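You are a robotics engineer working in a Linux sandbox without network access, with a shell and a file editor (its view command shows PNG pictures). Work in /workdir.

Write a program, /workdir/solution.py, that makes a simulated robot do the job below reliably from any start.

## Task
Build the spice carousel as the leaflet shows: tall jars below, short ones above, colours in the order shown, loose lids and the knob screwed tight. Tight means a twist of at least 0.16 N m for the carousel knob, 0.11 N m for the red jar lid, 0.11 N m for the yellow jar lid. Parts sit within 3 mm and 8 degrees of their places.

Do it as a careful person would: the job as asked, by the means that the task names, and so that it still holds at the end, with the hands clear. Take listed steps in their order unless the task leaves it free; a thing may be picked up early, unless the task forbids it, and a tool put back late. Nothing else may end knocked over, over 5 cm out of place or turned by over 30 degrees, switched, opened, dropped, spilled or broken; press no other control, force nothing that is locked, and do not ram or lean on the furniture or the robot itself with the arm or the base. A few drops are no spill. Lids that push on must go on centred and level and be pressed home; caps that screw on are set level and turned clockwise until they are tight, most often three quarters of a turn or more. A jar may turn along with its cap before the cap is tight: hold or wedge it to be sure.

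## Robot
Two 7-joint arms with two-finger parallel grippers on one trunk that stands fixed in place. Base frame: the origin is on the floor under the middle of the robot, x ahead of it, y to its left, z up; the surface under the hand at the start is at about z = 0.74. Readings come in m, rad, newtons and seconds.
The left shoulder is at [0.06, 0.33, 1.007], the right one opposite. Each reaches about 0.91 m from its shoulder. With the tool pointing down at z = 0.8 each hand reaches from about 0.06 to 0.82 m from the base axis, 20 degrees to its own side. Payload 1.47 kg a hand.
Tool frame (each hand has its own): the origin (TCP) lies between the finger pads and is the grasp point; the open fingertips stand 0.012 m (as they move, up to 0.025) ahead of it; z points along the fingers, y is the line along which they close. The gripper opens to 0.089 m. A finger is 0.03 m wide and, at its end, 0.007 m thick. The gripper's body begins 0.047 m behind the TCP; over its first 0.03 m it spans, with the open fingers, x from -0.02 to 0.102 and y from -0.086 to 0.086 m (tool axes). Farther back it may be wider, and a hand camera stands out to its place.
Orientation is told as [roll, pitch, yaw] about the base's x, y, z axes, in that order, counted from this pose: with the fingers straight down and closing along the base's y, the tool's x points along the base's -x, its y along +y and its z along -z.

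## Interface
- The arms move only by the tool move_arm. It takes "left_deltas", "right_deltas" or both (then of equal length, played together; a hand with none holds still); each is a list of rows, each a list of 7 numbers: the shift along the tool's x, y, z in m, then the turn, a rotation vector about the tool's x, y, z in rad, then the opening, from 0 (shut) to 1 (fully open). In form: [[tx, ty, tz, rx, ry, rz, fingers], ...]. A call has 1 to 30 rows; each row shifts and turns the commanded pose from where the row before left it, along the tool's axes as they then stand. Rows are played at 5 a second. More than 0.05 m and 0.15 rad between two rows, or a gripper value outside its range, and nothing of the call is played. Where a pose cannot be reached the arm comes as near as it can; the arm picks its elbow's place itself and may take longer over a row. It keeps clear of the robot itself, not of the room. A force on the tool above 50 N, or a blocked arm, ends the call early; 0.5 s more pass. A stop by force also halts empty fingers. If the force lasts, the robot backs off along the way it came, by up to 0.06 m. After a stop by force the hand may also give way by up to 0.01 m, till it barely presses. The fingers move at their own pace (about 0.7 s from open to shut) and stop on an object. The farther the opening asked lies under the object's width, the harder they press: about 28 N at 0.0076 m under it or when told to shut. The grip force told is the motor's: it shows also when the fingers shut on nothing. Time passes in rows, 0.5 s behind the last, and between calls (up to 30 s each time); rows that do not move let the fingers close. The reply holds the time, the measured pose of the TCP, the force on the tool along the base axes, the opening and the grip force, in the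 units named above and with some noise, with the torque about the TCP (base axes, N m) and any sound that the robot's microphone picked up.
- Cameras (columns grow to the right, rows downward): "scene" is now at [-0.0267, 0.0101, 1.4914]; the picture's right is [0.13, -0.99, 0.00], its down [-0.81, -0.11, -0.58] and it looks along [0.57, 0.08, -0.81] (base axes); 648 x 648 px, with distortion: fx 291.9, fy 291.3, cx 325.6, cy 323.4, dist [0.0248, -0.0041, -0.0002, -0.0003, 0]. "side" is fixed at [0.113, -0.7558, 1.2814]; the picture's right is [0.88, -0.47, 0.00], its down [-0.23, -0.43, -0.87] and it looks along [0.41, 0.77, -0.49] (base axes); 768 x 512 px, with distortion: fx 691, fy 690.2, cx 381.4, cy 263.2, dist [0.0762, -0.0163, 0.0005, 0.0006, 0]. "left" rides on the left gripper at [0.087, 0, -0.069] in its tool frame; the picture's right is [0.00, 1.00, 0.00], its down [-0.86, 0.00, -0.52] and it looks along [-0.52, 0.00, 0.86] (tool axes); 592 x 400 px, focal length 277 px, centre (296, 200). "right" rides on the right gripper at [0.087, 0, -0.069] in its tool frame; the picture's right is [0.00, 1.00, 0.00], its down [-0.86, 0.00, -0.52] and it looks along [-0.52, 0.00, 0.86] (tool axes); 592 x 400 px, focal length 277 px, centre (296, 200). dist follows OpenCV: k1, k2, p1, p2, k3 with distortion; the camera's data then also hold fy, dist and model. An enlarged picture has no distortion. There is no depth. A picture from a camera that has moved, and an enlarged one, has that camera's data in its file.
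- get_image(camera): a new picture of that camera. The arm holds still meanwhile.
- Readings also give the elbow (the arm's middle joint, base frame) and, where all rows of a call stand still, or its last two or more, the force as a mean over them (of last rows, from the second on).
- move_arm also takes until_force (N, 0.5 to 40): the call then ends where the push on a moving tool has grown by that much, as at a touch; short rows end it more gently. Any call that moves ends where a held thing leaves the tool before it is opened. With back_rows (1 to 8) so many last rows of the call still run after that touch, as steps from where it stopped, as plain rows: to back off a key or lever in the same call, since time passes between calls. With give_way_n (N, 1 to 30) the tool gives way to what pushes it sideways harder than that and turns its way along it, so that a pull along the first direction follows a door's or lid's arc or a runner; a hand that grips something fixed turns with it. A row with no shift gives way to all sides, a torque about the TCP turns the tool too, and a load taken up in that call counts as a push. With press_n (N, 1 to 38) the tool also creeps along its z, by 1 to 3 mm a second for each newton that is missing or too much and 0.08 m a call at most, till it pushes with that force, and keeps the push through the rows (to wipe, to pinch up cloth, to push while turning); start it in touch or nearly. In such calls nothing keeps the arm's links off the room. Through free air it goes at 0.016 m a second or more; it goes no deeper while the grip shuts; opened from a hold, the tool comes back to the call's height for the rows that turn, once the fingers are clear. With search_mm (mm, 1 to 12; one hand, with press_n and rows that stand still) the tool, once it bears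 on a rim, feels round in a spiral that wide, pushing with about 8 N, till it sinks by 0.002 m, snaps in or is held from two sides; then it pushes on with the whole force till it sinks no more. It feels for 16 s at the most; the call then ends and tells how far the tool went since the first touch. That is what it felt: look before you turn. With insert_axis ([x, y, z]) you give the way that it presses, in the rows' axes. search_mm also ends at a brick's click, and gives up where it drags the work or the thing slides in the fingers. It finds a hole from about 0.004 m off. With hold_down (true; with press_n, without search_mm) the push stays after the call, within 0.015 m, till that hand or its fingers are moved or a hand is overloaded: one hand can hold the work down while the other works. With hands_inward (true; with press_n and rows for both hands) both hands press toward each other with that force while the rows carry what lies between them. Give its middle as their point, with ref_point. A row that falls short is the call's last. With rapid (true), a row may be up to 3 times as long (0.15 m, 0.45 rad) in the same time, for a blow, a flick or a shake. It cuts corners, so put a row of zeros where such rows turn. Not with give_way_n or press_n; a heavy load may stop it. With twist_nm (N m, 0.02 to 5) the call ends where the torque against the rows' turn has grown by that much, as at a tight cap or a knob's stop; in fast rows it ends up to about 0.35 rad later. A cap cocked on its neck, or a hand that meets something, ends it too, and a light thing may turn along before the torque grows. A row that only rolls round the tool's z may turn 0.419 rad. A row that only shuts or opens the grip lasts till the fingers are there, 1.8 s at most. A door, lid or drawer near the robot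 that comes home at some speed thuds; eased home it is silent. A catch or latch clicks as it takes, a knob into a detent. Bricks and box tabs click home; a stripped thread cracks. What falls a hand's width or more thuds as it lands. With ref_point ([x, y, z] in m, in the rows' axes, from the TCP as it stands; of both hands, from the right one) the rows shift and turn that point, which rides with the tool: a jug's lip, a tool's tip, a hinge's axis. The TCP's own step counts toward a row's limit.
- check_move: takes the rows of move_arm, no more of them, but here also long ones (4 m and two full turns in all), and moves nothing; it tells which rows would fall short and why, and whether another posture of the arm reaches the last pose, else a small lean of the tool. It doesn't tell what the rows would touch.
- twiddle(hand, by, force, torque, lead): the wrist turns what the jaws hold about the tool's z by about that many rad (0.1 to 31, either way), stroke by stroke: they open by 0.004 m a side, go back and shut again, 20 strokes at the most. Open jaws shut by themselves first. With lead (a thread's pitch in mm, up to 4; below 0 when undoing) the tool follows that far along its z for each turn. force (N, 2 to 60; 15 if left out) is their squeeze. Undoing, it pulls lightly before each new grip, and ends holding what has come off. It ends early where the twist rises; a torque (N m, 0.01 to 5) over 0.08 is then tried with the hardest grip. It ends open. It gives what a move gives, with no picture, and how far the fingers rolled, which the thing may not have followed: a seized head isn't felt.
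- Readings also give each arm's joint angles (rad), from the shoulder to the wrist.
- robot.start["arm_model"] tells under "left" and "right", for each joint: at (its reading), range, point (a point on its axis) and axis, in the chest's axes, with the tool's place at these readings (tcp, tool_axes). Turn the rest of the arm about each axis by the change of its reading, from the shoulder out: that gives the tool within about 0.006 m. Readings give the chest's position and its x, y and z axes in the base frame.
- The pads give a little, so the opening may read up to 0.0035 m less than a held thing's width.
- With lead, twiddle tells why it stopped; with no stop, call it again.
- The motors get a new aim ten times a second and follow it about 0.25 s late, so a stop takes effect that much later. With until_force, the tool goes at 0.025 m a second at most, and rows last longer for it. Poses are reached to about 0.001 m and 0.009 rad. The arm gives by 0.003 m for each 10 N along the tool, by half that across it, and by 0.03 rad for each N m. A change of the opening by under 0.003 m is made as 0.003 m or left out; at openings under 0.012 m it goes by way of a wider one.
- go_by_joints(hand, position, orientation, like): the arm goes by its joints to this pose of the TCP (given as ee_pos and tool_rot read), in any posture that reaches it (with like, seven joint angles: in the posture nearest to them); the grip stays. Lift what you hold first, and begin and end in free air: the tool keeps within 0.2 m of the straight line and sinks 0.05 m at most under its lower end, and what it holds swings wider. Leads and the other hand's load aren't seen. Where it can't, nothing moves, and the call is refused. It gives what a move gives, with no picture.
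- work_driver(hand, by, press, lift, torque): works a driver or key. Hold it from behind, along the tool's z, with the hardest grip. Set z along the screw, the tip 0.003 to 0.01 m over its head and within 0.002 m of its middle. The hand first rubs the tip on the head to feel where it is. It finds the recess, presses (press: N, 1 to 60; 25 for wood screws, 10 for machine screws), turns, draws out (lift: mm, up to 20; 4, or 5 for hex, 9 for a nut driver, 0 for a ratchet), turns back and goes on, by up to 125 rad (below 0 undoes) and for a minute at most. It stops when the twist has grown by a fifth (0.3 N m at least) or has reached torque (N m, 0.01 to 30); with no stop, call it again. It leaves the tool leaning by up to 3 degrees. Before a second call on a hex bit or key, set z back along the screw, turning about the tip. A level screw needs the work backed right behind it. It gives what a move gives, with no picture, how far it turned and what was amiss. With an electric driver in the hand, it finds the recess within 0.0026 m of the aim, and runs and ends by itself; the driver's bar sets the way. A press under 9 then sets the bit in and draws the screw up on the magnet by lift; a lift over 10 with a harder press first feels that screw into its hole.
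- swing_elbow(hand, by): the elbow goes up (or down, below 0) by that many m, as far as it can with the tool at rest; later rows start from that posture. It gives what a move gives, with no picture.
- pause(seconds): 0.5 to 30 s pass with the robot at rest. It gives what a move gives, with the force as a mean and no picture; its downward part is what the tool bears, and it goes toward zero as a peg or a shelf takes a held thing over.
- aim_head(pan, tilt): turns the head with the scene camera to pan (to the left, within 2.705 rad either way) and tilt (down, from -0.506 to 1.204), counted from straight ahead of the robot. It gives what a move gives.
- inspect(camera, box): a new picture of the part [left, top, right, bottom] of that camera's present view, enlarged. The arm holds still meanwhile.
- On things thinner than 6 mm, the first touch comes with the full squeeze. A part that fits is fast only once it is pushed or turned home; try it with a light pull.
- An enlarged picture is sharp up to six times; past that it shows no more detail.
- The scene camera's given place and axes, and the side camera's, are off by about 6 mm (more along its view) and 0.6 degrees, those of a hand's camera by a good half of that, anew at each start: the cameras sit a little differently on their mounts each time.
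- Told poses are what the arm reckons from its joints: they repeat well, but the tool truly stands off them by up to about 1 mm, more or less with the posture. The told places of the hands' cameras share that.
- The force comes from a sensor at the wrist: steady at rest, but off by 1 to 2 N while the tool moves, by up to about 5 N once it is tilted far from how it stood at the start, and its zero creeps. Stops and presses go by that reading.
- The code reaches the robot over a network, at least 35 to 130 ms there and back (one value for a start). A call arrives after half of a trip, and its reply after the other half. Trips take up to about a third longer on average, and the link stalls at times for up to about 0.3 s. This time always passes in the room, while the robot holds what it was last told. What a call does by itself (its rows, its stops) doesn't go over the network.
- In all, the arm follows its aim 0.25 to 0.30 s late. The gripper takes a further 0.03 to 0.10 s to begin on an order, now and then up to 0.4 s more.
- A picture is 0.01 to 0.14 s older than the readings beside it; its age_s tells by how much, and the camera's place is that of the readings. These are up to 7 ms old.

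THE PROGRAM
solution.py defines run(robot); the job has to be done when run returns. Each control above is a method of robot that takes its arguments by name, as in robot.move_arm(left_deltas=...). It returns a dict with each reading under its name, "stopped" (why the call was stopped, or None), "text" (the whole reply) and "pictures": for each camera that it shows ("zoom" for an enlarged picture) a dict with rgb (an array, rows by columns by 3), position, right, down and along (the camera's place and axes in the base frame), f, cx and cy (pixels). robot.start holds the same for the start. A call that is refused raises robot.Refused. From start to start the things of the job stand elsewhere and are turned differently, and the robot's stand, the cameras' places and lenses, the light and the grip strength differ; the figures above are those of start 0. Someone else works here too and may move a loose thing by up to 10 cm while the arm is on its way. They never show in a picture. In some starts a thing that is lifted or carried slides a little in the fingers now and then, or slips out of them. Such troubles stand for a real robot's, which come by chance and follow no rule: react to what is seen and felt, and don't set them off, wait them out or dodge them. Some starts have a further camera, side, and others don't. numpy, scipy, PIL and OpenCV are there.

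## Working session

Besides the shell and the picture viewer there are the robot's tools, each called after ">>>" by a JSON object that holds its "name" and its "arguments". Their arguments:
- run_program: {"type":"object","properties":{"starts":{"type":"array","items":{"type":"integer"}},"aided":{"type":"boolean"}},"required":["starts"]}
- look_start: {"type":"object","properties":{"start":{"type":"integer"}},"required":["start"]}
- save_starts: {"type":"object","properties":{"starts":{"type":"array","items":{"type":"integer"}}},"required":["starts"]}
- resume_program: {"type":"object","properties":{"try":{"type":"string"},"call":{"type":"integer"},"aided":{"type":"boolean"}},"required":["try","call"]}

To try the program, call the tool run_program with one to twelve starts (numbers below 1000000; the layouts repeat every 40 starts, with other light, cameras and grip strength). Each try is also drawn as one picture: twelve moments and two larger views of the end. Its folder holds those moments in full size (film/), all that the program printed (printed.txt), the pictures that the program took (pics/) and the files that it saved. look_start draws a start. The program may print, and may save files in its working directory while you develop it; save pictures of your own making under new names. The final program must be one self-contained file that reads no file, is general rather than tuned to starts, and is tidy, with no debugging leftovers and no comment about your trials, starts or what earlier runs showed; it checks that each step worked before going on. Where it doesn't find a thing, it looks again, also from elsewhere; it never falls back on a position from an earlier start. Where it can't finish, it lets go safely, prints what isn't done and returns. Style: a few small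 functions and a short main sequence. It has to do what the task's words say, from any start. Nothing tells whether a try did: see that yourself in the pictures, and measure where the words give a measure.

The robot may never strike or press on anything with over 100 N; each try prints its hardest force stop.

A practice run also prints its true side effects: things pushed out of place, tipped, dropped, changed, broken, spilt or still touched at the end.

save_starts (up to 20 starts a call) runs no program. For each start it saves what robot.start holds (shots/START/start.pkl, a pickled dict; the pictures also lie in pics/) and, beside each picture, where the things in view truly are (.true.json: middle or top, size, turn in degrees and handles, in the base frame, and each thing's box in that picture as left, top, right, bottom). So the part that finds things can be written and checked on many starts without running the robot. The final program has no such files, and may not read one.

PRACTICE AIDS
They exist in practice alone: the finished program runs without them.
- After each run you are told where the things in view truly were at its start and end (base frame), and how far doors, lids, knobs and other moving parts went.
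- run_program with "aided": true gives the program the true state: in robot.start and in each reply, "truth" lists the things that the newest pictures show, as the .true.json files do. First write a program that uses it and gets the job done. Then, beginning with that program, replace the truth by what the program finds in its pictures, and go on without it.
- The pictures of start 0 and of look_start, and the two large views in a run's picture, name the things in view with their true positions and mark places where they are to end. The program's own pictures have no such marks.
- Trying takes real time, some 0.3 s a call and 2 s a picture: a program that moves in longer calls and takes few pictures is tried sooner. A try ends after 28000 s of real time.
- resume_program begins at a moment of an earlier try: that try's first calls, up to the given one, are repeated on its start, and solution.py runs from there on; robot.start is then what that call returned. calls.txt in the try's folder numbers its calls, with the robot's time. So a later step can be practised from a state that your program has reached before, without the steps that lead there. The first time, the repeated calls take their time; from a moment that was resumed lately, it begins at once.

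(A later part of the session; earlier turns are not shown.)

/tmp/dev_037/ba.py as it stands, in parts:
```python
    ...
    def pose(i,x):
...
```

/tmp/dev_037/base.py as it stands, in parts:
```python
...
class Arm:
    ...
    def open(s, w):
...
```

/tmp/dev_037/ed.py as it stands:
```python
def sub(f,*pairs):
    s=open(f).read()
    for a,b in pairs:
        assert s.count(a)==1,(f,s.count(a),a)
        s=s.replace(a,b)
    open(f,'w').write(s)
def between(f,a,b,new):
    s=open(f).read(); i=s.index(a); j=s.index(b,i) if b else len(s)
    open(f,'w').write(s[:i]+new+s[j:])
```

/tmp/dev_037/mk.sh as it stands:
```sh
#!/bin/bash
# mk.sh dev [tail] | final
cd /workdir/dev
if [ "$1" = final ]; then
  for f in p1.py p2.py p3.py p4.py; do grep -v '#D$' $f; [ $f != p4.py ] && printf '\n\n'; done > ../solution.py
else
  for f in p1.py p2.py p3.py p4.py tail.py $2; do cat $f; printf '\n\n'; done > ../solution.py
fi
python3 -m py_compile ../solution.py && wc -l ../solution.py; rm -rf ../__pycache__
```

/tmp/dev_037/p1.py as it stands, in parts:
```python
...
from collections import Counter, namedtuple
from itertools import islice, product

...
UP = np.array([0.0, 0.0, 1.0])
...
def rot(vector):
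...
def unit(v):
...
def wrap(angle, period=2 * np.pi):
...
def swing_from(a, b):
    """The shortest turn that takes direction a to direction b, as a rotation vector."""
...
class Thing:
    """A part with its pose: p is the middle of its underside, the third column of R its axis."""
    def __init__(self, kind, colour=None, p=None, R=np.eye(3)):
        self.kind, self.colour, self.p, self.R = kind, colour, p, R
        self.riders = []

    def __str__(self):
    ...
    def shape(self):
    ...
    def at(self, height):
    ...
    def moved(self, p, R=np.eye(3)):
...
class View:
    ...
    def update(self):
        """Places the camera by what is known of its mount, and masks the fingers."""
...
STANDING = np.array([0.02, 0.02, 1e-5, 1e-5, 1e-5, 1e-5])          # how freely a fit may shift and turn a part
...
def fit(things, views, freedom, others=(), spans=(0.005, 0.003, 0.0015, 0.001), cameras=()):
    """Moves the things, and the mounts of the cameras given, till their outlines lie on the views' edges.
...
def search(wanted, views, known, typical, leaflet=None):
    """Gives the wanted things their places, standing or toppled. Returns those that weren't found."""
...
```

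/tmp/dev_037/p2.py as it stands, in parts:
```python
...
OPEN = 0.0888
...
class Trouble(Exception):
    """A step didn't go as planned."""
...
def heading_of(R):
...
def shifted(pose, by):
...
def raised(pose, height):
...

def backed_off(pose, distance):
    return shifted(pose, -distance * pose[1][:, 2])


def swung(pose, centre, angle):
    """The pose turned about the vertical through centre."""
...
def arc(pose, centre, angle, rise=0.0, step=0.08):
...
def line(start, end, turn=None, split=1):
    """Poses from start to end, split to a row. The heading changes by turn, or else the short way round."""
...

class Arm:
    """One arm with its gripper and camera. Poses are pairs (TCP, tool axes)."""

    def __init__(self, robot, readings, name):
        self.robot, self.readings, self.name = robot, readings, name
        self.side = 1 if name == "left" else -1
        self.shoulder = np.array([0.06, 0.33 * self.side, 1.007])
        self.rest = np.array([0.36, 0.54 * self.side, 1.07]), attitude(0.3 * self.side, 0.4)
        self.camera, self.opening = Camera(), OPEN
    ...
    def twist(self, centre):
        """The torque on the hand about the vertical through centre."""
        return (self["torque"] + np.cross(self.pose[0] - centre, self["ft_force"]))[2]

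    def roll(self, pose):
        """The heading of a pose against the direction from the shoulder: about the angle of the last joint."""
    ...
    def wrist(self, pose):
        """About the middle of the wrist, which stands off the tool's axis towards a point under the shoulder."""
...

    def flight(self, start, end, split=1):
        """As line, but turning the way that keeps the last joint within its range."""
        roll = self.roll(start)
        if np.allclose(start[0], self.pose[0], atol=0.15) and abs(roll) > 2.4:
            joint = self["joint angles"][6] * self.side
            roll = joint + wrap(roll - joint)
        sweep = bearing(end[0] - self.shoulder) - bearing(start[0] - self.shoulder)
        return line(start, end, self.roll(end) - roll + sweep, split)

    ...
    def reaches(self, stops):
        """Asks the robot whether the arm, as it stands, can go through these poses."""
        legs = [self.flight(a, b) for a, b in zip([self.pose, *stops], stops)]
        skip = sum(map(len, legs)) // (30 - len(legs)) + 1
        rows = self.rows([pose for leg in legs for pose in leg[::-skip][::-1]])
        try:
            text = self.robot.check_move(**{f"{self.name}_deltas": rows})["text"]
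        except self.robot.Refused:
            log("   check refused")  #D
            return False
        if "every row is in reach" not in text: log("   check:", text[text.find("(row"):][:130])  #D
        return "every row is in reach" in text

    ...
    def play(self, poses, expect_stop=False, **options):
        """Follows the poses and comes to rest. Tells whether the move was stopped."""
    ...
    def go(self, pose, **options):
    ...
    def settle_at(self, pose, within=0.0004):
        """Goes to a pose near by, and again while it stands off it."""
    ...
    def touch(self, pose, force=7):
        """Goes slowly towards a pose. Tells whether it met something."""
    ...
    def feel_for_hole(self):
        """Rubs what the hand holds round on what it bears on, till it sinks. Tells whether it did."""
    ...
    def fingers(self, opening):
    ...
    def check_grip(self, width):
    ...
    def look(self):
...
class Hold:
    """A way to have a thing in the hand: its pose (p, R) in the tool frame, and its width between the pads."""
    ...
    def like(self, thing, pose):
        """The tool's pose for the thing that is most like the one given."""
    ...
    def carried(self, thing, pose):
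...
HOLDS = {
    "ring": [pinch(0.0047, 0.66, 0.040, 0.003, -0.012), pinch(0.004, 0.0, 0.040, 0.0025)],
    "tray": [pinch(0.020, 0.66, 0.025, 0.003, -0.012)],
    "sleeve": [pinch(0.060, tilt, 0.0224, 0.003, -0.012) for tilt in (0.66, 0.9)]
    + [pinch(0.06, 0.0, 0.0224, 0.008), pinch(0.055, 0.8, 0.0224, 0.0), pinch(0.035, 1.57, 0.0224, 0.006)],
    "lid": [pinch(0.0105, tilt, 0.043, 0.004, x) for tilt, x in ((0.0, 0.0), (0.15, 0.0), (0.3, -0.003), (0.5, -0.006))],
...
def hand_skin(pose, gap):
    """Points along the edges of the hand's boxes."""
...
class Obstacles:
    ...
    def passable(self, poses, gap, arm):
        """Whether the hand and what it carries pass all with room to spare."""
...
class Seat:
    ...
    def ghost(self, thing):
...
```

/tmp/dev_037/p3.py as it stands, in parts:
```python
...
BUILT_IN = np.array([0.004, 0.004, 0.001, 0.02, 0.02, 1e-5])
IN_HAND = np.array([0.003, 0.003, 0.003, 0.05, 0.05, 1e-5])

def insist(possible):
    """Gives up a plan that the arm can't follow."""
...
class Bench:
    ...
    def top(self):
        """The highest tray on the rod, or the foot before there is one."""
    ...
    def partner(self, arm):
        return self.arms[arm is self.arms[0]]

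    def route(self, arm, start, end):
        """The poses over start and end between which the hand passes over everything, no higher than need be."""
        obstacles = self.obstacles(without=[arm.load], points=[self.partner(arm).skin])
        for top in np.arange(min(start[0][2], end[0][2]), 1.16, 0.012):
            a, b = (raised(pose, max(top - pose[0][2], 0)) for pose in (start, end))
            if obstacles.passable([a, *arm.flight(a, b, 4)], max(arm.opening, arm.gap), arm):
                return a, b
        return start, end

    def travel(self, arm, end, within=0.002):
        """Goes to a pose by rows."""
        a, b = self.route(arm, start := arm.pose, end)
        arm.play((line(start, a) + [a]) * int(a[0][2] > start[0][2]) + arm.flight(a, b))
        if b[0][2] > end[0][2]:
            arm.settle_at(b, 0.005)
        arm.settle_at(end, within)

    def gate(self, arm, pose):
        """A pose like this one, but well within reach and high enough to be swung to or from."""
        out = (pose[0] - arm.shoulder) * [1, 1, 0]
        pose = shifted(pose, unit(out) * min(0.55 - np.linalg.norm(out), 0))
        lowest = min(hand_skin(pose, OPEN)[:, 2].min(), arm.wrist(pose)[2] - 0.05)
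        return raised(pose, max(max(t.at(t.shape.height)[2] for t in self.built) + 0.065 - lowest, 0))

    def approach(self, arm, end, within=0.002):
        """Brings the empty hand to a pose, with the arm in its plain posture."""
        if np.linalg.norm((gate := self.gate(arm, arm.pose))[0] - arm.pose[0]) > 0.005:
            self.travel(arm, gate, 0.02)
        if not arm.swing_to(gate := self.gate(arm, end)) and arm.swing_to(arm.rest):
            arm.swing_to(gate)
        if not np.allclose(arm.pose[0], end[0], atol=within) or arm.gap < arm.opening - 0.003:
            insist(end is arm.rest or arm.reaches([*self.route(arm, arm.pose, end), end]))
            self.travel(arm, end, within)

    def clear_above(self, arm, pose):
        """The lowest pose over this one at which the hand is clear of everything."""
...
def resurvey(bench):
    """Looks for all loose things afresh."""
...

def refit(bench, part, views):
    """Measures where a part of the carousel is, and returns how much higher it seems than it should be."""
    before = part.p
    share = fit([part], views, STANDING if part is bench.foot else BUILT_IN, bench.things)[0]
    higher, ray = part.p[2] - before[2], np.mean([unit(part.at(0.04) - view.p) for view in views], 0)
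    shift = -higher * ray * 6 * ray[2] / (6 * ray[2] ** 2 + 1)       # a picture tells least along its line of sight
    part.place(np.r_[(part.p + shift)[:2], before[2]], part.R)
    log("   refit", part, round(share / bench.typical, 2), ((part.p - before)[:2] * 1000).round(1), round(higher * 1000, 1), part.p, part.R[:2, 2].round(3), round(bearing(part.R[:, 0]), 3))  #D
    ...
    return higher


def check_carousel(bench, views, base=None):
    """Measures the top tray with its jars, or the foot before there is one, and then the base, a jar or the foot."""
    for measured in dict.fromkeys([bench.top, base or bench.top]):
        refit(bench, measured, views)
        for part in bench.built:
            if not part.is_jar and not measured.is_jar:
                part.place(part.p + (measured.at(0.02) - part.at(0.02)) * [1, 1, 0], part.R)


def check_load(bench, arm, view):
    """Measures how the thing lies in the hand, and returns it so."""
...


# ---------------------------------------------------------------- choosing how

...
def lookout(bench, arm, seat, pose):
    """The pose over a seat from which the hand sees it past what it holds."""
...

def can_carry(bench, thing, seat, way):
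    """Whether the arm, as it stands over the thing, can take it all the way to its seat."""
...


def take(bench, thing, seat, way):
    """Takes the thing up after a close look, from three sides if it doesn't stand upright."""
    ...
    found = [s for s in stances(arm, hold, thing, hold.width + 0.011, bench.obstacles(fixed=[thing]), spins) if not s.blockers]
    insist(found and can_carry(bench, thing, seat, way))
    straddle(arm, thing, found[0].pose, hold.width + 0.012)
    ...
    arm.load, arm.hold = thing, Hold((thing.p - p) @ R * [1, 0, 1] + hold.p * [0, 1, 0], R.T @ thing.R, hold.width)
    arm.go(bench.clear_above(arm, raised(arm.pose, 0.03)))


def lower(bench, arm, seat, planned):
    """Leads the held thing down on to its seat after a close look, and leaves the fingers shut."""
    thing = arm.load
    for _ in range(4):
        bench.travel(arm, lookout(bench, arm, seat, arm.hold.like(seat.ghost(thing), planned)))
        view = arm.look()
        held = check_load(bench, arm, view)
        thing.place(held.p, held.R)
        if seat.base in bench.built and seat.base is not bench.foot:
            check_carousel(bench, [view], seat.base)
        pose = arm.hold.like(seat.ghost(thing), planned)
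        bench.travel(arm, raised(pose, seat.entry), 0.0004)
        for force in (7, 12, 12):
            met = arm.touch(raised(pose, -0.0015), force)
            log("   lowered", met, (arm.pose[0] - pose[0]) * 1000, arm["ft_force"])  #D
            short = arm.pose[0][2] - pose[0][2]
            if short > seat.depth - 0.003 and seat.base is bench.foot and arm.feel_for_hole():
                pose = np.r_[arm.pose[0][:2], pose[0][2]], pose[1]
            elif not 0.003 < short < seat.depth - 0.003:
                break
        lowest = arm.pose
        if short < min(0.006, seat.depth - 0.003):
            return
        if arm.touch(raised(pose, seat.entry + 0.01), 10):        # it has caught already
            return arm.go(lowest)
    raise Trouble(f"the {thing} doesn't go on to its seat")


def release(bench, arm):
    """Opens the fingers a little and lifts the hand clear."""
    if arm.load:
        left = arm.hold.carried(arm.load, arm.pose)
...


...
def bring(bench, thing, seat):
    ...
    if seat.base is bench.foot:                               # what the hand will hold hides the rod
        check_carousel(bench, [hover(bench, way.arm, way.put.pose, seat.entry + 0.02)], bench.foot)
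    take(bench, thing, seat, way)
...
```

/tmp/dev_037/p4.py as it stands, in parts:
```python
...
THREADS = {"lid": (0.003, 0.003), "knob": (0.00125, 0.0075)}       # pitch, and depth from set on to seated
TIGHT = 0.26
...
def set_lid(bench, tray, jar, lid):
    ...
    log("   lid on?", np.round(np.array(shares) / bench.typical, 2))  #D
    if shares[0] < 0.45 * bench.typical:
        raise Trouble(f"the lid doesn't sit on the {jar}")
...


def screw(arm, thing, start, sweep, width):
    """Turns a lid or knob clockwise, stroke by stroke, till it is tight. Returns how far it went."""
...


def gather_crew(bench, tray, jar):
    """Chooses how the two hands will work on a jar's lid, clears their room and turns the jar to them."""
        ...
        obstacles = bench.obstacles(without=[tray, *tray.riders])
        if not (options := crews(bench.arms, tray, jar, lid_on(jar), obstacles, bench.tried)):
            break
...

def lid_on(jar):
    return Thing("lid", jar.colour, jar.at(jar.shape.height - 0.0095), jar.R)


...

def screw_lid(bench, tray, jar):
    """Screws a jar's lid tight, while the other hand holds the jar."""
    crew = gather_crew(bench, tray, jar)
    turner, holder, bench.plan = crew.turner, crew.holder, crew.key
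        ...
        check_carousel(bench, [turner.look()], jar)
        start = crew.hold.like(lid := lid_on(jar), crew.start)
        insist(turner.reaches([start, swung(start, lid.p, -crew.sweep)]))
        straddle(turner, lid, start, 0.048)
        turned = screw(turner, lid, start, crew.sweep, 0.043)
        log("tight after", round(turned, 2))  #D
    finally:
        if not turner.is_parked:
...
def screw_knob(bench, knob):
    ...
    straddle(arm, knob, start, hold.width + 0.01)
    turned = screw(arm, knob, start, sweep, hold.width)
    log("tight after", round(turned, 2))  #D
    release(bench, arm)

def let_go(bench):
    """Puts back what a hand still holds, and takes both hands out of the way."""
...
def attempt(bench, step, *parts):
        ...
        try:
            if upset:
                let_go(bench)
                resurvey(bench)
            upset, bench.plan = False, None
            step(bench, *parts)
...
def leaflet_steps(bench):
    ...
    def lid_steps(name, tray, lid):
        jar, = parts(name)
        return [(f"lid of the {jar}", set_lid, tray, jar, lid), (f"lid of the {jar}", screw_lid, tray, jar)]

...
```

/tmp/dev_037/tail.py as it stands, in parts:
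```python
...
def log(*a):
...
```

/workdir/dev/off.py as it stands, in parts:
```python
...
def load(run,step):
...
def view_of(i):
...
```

```bash
cd /workdir/dev; cat > e15.py <<'E'
from off import *
import off,re
rows=[]
for run in sorted(glob.glob('/workdir/runs/037_*')):
    off.RUN=run; typ=pickle.load(open(run+'/state0.pkl','rb'))['typical']; seen=False
    for l in open(run+'/log.txt'):
        if m:=re.search(r'take (\w+) (.*?)( jar)? \[.*hold (\d+)',l): col,kind,hi=m[1],m[2],int(m[4]); seen=False
        if 'in hand' in l and not seen:
            seen=True
            i=int(l.split(']')[0].split('/')[1]); v=view_of(i); h=HOLDS[kind][hi]; pose=v.tool_p,v.tool_R
            e=h.carried(Thing(kind,col),pose); res=[]
            if kind=='tray' or e.tilt>.3: continue
            for s in (0,.005,.01,.015):
                g=e.moved(e.p-s*UP,e.R); res.append((fit([g],[v],np.r_[.004,.004,.004,1e-5,1e-5,1e-5])[0]/typ,g))
            s0=res[0][0]; d0=(res[0][1].p-e.p)*1000
            s,g=max(res,key=lambda r:r[0]); d=(g.p-e.p)*1000
            f=g.moved(g.p,g.R); sf=fit([f],[v],IN_HAND,(),(.003,.0015,.001))[0]/typ; r=swing_from(e.R[:,2],f.R[:,2])@pose[1]
            los=unit(e.at(e.shape.height)-v.p); across=np.linalg.norm(d-(d@los)*los)
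            rows.append((kind,d@los,across,r[1],sf-s))
            if across>1.7 or abs(d@los)>3 or abs(r[1])>.05: print(run[-7:],i,col,kind,hi,f'{s0:.2f} {s:.2f} {sf:.2f}','along',round(d@los,1),'across',round(across,1),'dz',round(d[2],1),'rot',round(r[1],3))
a=np.array([r[1:] for r in rows]); print(len(a),np.percentile(abs(a),[50,90,97],axis=0))
E
python3 e15.py
```

```text
start10 88 red lid 1 0.91 0.91 1.01 along 1.6 across 0.2 dz -1.4 rot 0.057
start12 47 yellow lid 2 1.01 1.04 1.02 along 3.8 across 2.7 dz -4.6 rot -0.021
start12 126 white short 1 0.85 0.87 1.01 along 12.6 across 3.8 dz -13.1 rot 0.027
start12 143 white short 3 0.80 0.80 0.80 along 8.2 across 0.7 dz -8.2 rot -0.003
start12 160 white short 1 0.84 0.84 0.98 along 4.6 across 1.2 dz -4.7 rot 0.018
start17 55 red lid 0 0.96 0.97 0.97 along 3.0 across 0.5 dz -1.8 rot 0.036
start18 16 white ring 0 0.92 0.92 0.94 along 1.9 across 2.7 dz -1.3 rot -0.034
start18 26 yellow open tall 1 0.76 0.81 0.78 along 9.2 across 1.6 dz -9.2 rot -0.042
start19 26 red open tall 1 0.96 0.96 1.12 along 9.0 across 0.4 dz -8.7 rot -0.031
_start5 105 blue short 1 0.89 1.13 1.14 along 12.6 across 3.3 dz -13.0 rot 0.003
_start5 122 red open short 1 1.11 1.15 1.17 along 9.1 across 2.0 dz -9.2 rot -0.012
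_start6 29 red open tall 1 0.91 0.91 1.13 along 8.0 across 0.7 dz -7.5 rot -0.037
_start7 16 white ring 0 1.07 1.07 1.07 along 3.8 across 1.5 dz -4.0 rot -0.008
_start8 47 yellow lid 0 0.96 0.96 1.05 along 3.2 across 0.2 dz -2.3 rot 0.041
215 [[0.7317 0.449  0.0057 0.0176]
 [2.2995 1.037  0.0282 0.0858]
 [6.5328 1.4808 0.0398 0.1529]]
```

```bash
cd /workdir/dev; cat > e14.py <<'E'
from ed import *
sub('p1.py',
('''        self.riders = []
''','''        self.riders, self.turned = [], 0.0
'''))
sub('p2.py',
('''def backed_off(pose, distance):''','''def at_least(pose, height):
    return raised(pose, max(height - pose[0][2], 0))


def backed_off(pose, distance):'''),
('''class Arm:''','''def through(stops):
    return [pose for a, b in zip(stops, stops[1:]) for pose in line(a, b)]


class Arm:'''),
('''        """The torque on the hand about the vertical through centre."""
''','''        """The torque on the hand about the vertical through centre, once the arm is at rest."""
        self.readings.update(self.robot.pause(seconds=0.5))
'''),
('''    def flight(self, start, end, split=1):''','''    def flight(self, start, end):'''),
('''self.roll(end) - roll + sweep, split)''','''self.roll(end) - roll + sweep)'''),
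('''        legs = [self.flight(a, b) for a, b in zip([self.pose, *stops], stops)]
        skip = sum(map(len, legs)) // (30 - len(legs)) + 1
        rows = self.rows([pose for leg in legs for pose in leg[::-skip][::-1]])
''','''        poses = through([self.pose, *stops])
        rows = self.rows([poses[k] for k in np.unique(np.linspace(0, len(poses) - 1, 30).astype(int))])
'''))
between('p3.py','    def route(self','    def approach(self','''    def route(self, arm, start, end):
        """Poses from over start to over end that pass above everything. A load rises no sooner than it must."""
        obstacles = self.obstacles(without=[arm.load], points=[self.partner(arm).skin])
        poses, floor = [start, *arm.flight(start, end)], min(start[0][2], end[0][2])
        if arm.load:
            poses = [raised(pose, floor - pose[0][2]) for pose in poses]
        legs = [[a, *line(a, b, split=3)] for a, b in zip(poses, poses[1:])]

        def climb(legs, top=floor):
            for leg in legs:
                while not obstacles.passable([at_least(pose, top) for pose in leg], max(arm.opening, arm.gap), arm):
                    insist((top := top + 0.012) < 1.16)
                yield top

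        tops = np.minimum([*climb(legs)], [*climb(legs[::-1])][::-1])
        return [at_least(pose, tops[max(k - 2, 0):k + 2].max()) for k, pose in enumerate(poses)]

    def travel(self, arm, end, within=0.002):
        """Goes to a pose by rows."""
        stops = self.route(arm, arm.pose, end)
        arm.play(through([arm.pose, stops[0], *stops]))
        if stops[-1][0][2] > end[0][2]:
            arm.settle_at(stops[-1], 0.005)
        arm.settle_at(end, within)

    def gate(self, arm, pose):
        """A pose like this one that can be swung to or from: high, well within reach and clear of the other arm."""
        if not self.partner(arm).is_parked:
            pose = shifted(pose, np.array([0, arm.side * max(0.25 - arm.side * pose[0][1], 0), 0]))
        out = (pose[0] - arm.shoulder) * [1, 1, 0]
        pose = shifted(pose, unit(out) * min(0.55 - np.linalg.norm(out), 0))
        lowest = min(hand_skin(pose, OPEN)[:, 2].min(), arm.wrist(pose)[2] - 0.05)
        return raised(pose, max(max(t.at(t.shape.height)[2] for t in self.built) + 0.065 - lowest, 0))

''')
between('p3.py','def check_load(','# ---------------------------------------------------------------- choosing how','''def slide_in_hand(bench, arm, view):
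    """Measures how far the held thing lies from where it was gripped."""
    if arm.gap < arm.hold.width - 0.005:
        raise Trouble(f"the {arm.load} has slipped out of the hand")
    expected, was_down = arm.hold.carried(arm.load, arm.pose), arm.pose[1] @ -arm.origin[1][2]
    starts = [(0, -UP)] + [(sag, down) for sag in (0.005, 0.01, 0.015) for down in (-UP, was_down)]
    fits = [(fit([held := expected.moved(expected.p + sag * down, expected.R)], [view], IN_HAND)[0] - 6 * sag, held.p)
            for sag, down in starts]
    share, place = max(fits, key=lambda f: f[0])
    log("   in hand", round(share / bench.typical, 2), ((place - expected.p) * 1000).round(1), arm.gap)  #D
    return (place - expected.p) * (share > 0.4 * bench.typical)


''')
between('p3.py','def can_carry(','def take(','''def can_carry(bench, thing, seat, way, stops=()):
    """Whether the arm, as it stands over the thing, can take it by these stops all the way to its seat."""
    arm, stops = copy(way.arm), [way.arm.pose, *stops]
    arm.load, arm.hold, arm.opening = thing, way.hold, way.hold.width
    for end in (lookout(bench, arm, seat, way.put.pose), raised(way.put.pose, seat.entry)):
        stops += [*bench.route(arm, stops[-1], end), end]
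    return arm.reaches(stops[1:] + [way.put.pose])


''')
between('p3.py','def lower(','def release(','''def lower(bench, arm, seat, planned):
    """Leads the held thing down on to its seat after a close look, and leaves the fingers shut."""
    thing, gripped = arm.load, arm.hold
    for missed in range(4):
        bench.travel(arm, lookout(bench, arm, seat, arm.hold.like(seat.ghost(thing), planned)))
        view, arm.hold = arm.look(), gripped
        slide = slide_in_hand(bench, arm, view)
        sideways = (missed % 2 or thing.tilt > 0.5) and np.linalg.norm(slide[:2]) > 0.0015
        sag = max(-slide[2], 0) * (slide[2] < -0.003)
        arm.hold = Hold(gripped.p + np.r_[slide[:2] * sideways, -sag] @ arm.pose[1], gripped.R, gripped.width)
        if seat.base in bench.built and seat.base is not bench.foot:
            check_carousel(bench, [view], seat.base, arm.hold.carried(thing, arm.pose))
        pose = arm.hold.like(seat.ghost(thing), planned)
        bench.travel(arm, raised(pose, seat.entry), 0.0004)
        for force in (7, 12, 12):
            met = arm.touch(raised(pose, -0.0015 - sag), force)
            log("   lowered", met, (arm.pose[0] - pose[0]) * 1000, arm["ft_force"])  #D
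            short = arm.pose[0][2] - pose[0][2]
            if short > seat.depth - 0.003 and seat.base is bench.foot and arm.feel_for_hole():
                pose = np.r_[arm.pose[0][:2], pose[0][2]], pose[1]
            elif not 0.003 < short < seat.depth - 0.003:
                break
        lowest = arm.pose
        if short < min(0.006, seat.depth - 0.003):
            return
        if arm.touch(raised(pose, seat.entry + 0.01), 10):        # it has caught already
            return arm.go(lowest)
    raise Trouble(f"the {thing} doesn't go on to its seat")


''')
sub('p1.py',('from itertools import','from copy import copy\nfrom itertools import'))
sub('p3.py',
('IN_HAND = np.array([0.003, 0.003, 0.003, 0.05, 0.05, 1e-5])','IN_HAND = np.array([0.004, 0.004, 0.004, 1e-5, 1e-5, 1e-5])'),
('return self.arms[arm is self.arms[0]]','return self.arms[arm.side > 0]'),
('''def refit(bench, part, views):
    """Measures where a part of the carousel is, and returns how much higher it seems than it should be."""
    before = part.p
    share = fit([part], views, STANDING if part is bench.foot else BUILT_IN, bench.things)[0]
''','''def refit(bench, part, views, held=None):
    """Measures where a part of the carousel is, and returns how much higher it seems than it should be."""
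    before, R, fits = part.p, part.R, []
    others = [t for t in (*bench.things, held) if t and t not in [arm.load for arm in bench.arms]]
    for turn in (0, -0.17, 0.17, -0.35, 0.35, 0.52)[:6 if part.kind == "tray" else 1]:
        part.place(before, R @ rot(turn * UP))
        share = fit([part], views, STANDING if part is bench.foot else BUILT_IN, others)[0]
        fits.append((share - 0.05 * bool(turn), part.p, part.R))
        if share > 0.8 * bench.typical:
            break
    share, *pose = max(fits, key=lambda f: f[0])
    part.place(*pose)
'''),
('def check_carousel(bench, views, base=None):','def check_carousel(bench, views, jar=None, held=None):'),
('''    """Measures the top tray with its jars, or the foot before there is one, and then the base, a jar or the foot."""
    for measured in dict.fromkeys([bench.top, base or bench.top]):
        refit(bench, measured, views)
        for part in bench.built:
            if not part.is_jar and not measured.is_jar:
                part.place(part.p + (measured.at(0.02) - part.at(0.02)) * [1, 1, 0], part.R)
''','''    """Measures the top tray with its jars, or the foot before there is one, and then the one jar."""
    refit(bench, bench.top, views, held)
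    for part in bench.built:
        if not part.is_jar:
            part.place(part.p + (bench.top.at(0.02) - part.at(0.02)) * [1, 1, 0], part.R)
    if jar and jar.is_jar:
        refit(bench, jar, views, held)
'''),
('insist(found and can_carry(bench, thing, seat, way))','insist(found and can_carry(bench, thing, seat, way, [found[0].pose]))'),
('''    arm.go(bench.clear_above(arm, raised(arm.pose, 0.03)))
''','''    arm.go(bench.clear_above(arm, raised(arm.pose, 0.03)))
    insist(can_carry(bench, thing, seat, way))
'''),
('seat.entry + 0.02)], bench.foot)','seat.entry + 0.02)])'))
between('p4.py','def screw(','def gather_crew(','''def stroke_start(arm, thing, start, width):
    """Takes the open fingers round a lid or knob to where a stroke starts, as deep as it has gone by now."""
    pitch, depth = THREADS[thing.kind]
    arm.opening, pose = width + 0.005, raised(start, -np.clip(thing.turned / (2 * np.pi) * pitch, 0, depth))
    arm.play([arm.pose] + arc(arm.pose, thing.p, wrap(heading_of(pose[1]) - heading_of(arm.pose[1])), step=0.14))
    arm.settle_at(pose, 0.0007)
    arm.opening = 0.0


def screw(arm, thing, start, sweep, width):
    """Turns a lid or knob clockwise till it is tight: in whole strokes while it runs freely, then bit by bit."""
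    pitch, depth = THREADS[thing.kind]
    lead, twist, snug = pitch / (2 * np.pi), 0.0, False
    while twist < TIGHT:
        if thing.turned * lead > depth + 0.004:
            thing.turned = 0.0
            raise Trouble(f"the {thing} doesn't come tight")
        stroke_start(arm, thing, start, width)
        if snug:
            idle = arm.twist(thing.p)
            for k in range(int(sweep / 0.03)):
                arm.play([arm.pose, swung(arm.pose, thing.p, -0.03)])
                twist = arm.twist(thing.p) - idle
                log("     step", round(twist, 3), arm["ft_force"]) if thing.kind == "knob" and twist > 0.1 else 0  #D
                if twist >= TIGHT or twist < 0.05 and k >= 2:
                    break
            snug = twist > 0.05
        else:
            snug = arm.play([arm.pose] + arc(arm.pose, thing.p, -sweep, -sweep * lead, 0.11), expect_stop=True, twist_nm=0.12)
        arm.check_grip(width)
        thing.turned += wrap(heading_of(start[1]) - heading_of(arm.pose[1]))
        if snug or abs(arm["ft_force"]).max() > 5: log("   stroke", round(thing.turned, 2), snug, round(twist, 3), arm["ft_force"], arm.gap, round(arm.pose[0][2], 4))  #D
    log("tight after", round(thing.turned, 2))  #D
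    if thing.turned * lead < depth - 0.0013:
        while thing.turned > -1:
            stroke_start(arm, thing, swung(start, thing.p, -sweep), width)
            arm.play([arm.pose] + arc(arm.pose, thing.p, sweep, sweep * lead))
            thing.turned -= sweep
        thing.turned = 0.0
        raise Trouble(f"the {thing} was cocked on its thread")
    arm.fingers(width + 0.005)


''')
sub('p4.py',
('''def gather_crew(bench, tray, jar):''','''def gather_crew(bench, tray, jar, lid):'''),
('lid_on(jar), obstacles','lid_on(jar, lid), obstacles'),
('''def lid_on(jar):
    return Thing("lid", jar.colour, jar.at(jar.shape.height - 0.0095), jar.R)
''','''def lid_on(jar, lid):
    """The lid, placed as it is set on the jar."""
    lid.place(jar.at(jar.shape.height - 0.0095), jar.R)
    return lid
'''),
('def screw_lid(bench, tray, jar):','def screw_lid(bench, tray, jar, lid):'),
('crew = gather_crew(bench, tray, jar)','crew = gather_crew(bench, tray, jar, lid)'),
('crew.hold.like(lid := lid_on(jar), crew.start)','crew.hold.like(lid_on(jar, lid), crew.start)'),
('''        turned = screw(turner, lid, start, crew.sweep, 0.043)
        log("tight after", round(turned, 2))  #D
''','''        screw(turner, lid, start, crew.sweep, 0.043)
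'''),
('''    turned = screw(arm, knob, start, sweep, hold.width)
    log("tight after", round(turned, 2))  #D
''','''    screw(arm, knob, start, sweep, hold.width)
'''),
('''        return [(f"lid of the {jar}", set_lid, tray, jar, lid), (f"lid of the {jar}", screw_lid, tray, jar)]''','''        return [(f"{jar.colour} lid of the {name.split()[-1]} jar", step, tray, jar, lid) for step in (set_lid, screw_lid)]'''),
('''    if shares[0] < 0.45 * bench.typical:''','''    if shares[0] < max(0.45 * bench.typical, shares[1]):'''),
('''            if upset:
                let_go(bench)
                resurvey(bench)
''','''            if upset or any(arm.load for arm in bench.arms):
                let_go(bench)
            if upset:
                resurvey(bench)
'''))
E
python3 e14.py && ./mk.sh dev; grep -n "thing.at(thing.shape.height)" p4.py
```

```text
1772 ../solution.py
```

```bash
cd /workdir; wc -l dev/p*.py; ls runs | tail -20
```

```text
  476 dev/p1.py
  400 dev/p2.py
  431 dev/p3.py
  387 dev/p4.py
 1694 total
034_start27
035_start1
035_start14
035_start2
035_start24
035_start27
035_start3
036_start2
037_start10
037_start11
037_start12
037_start15
037_start17
037_start18
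037_start19
037_start5
037_start6
037_start7
037_start8
037_start9
```

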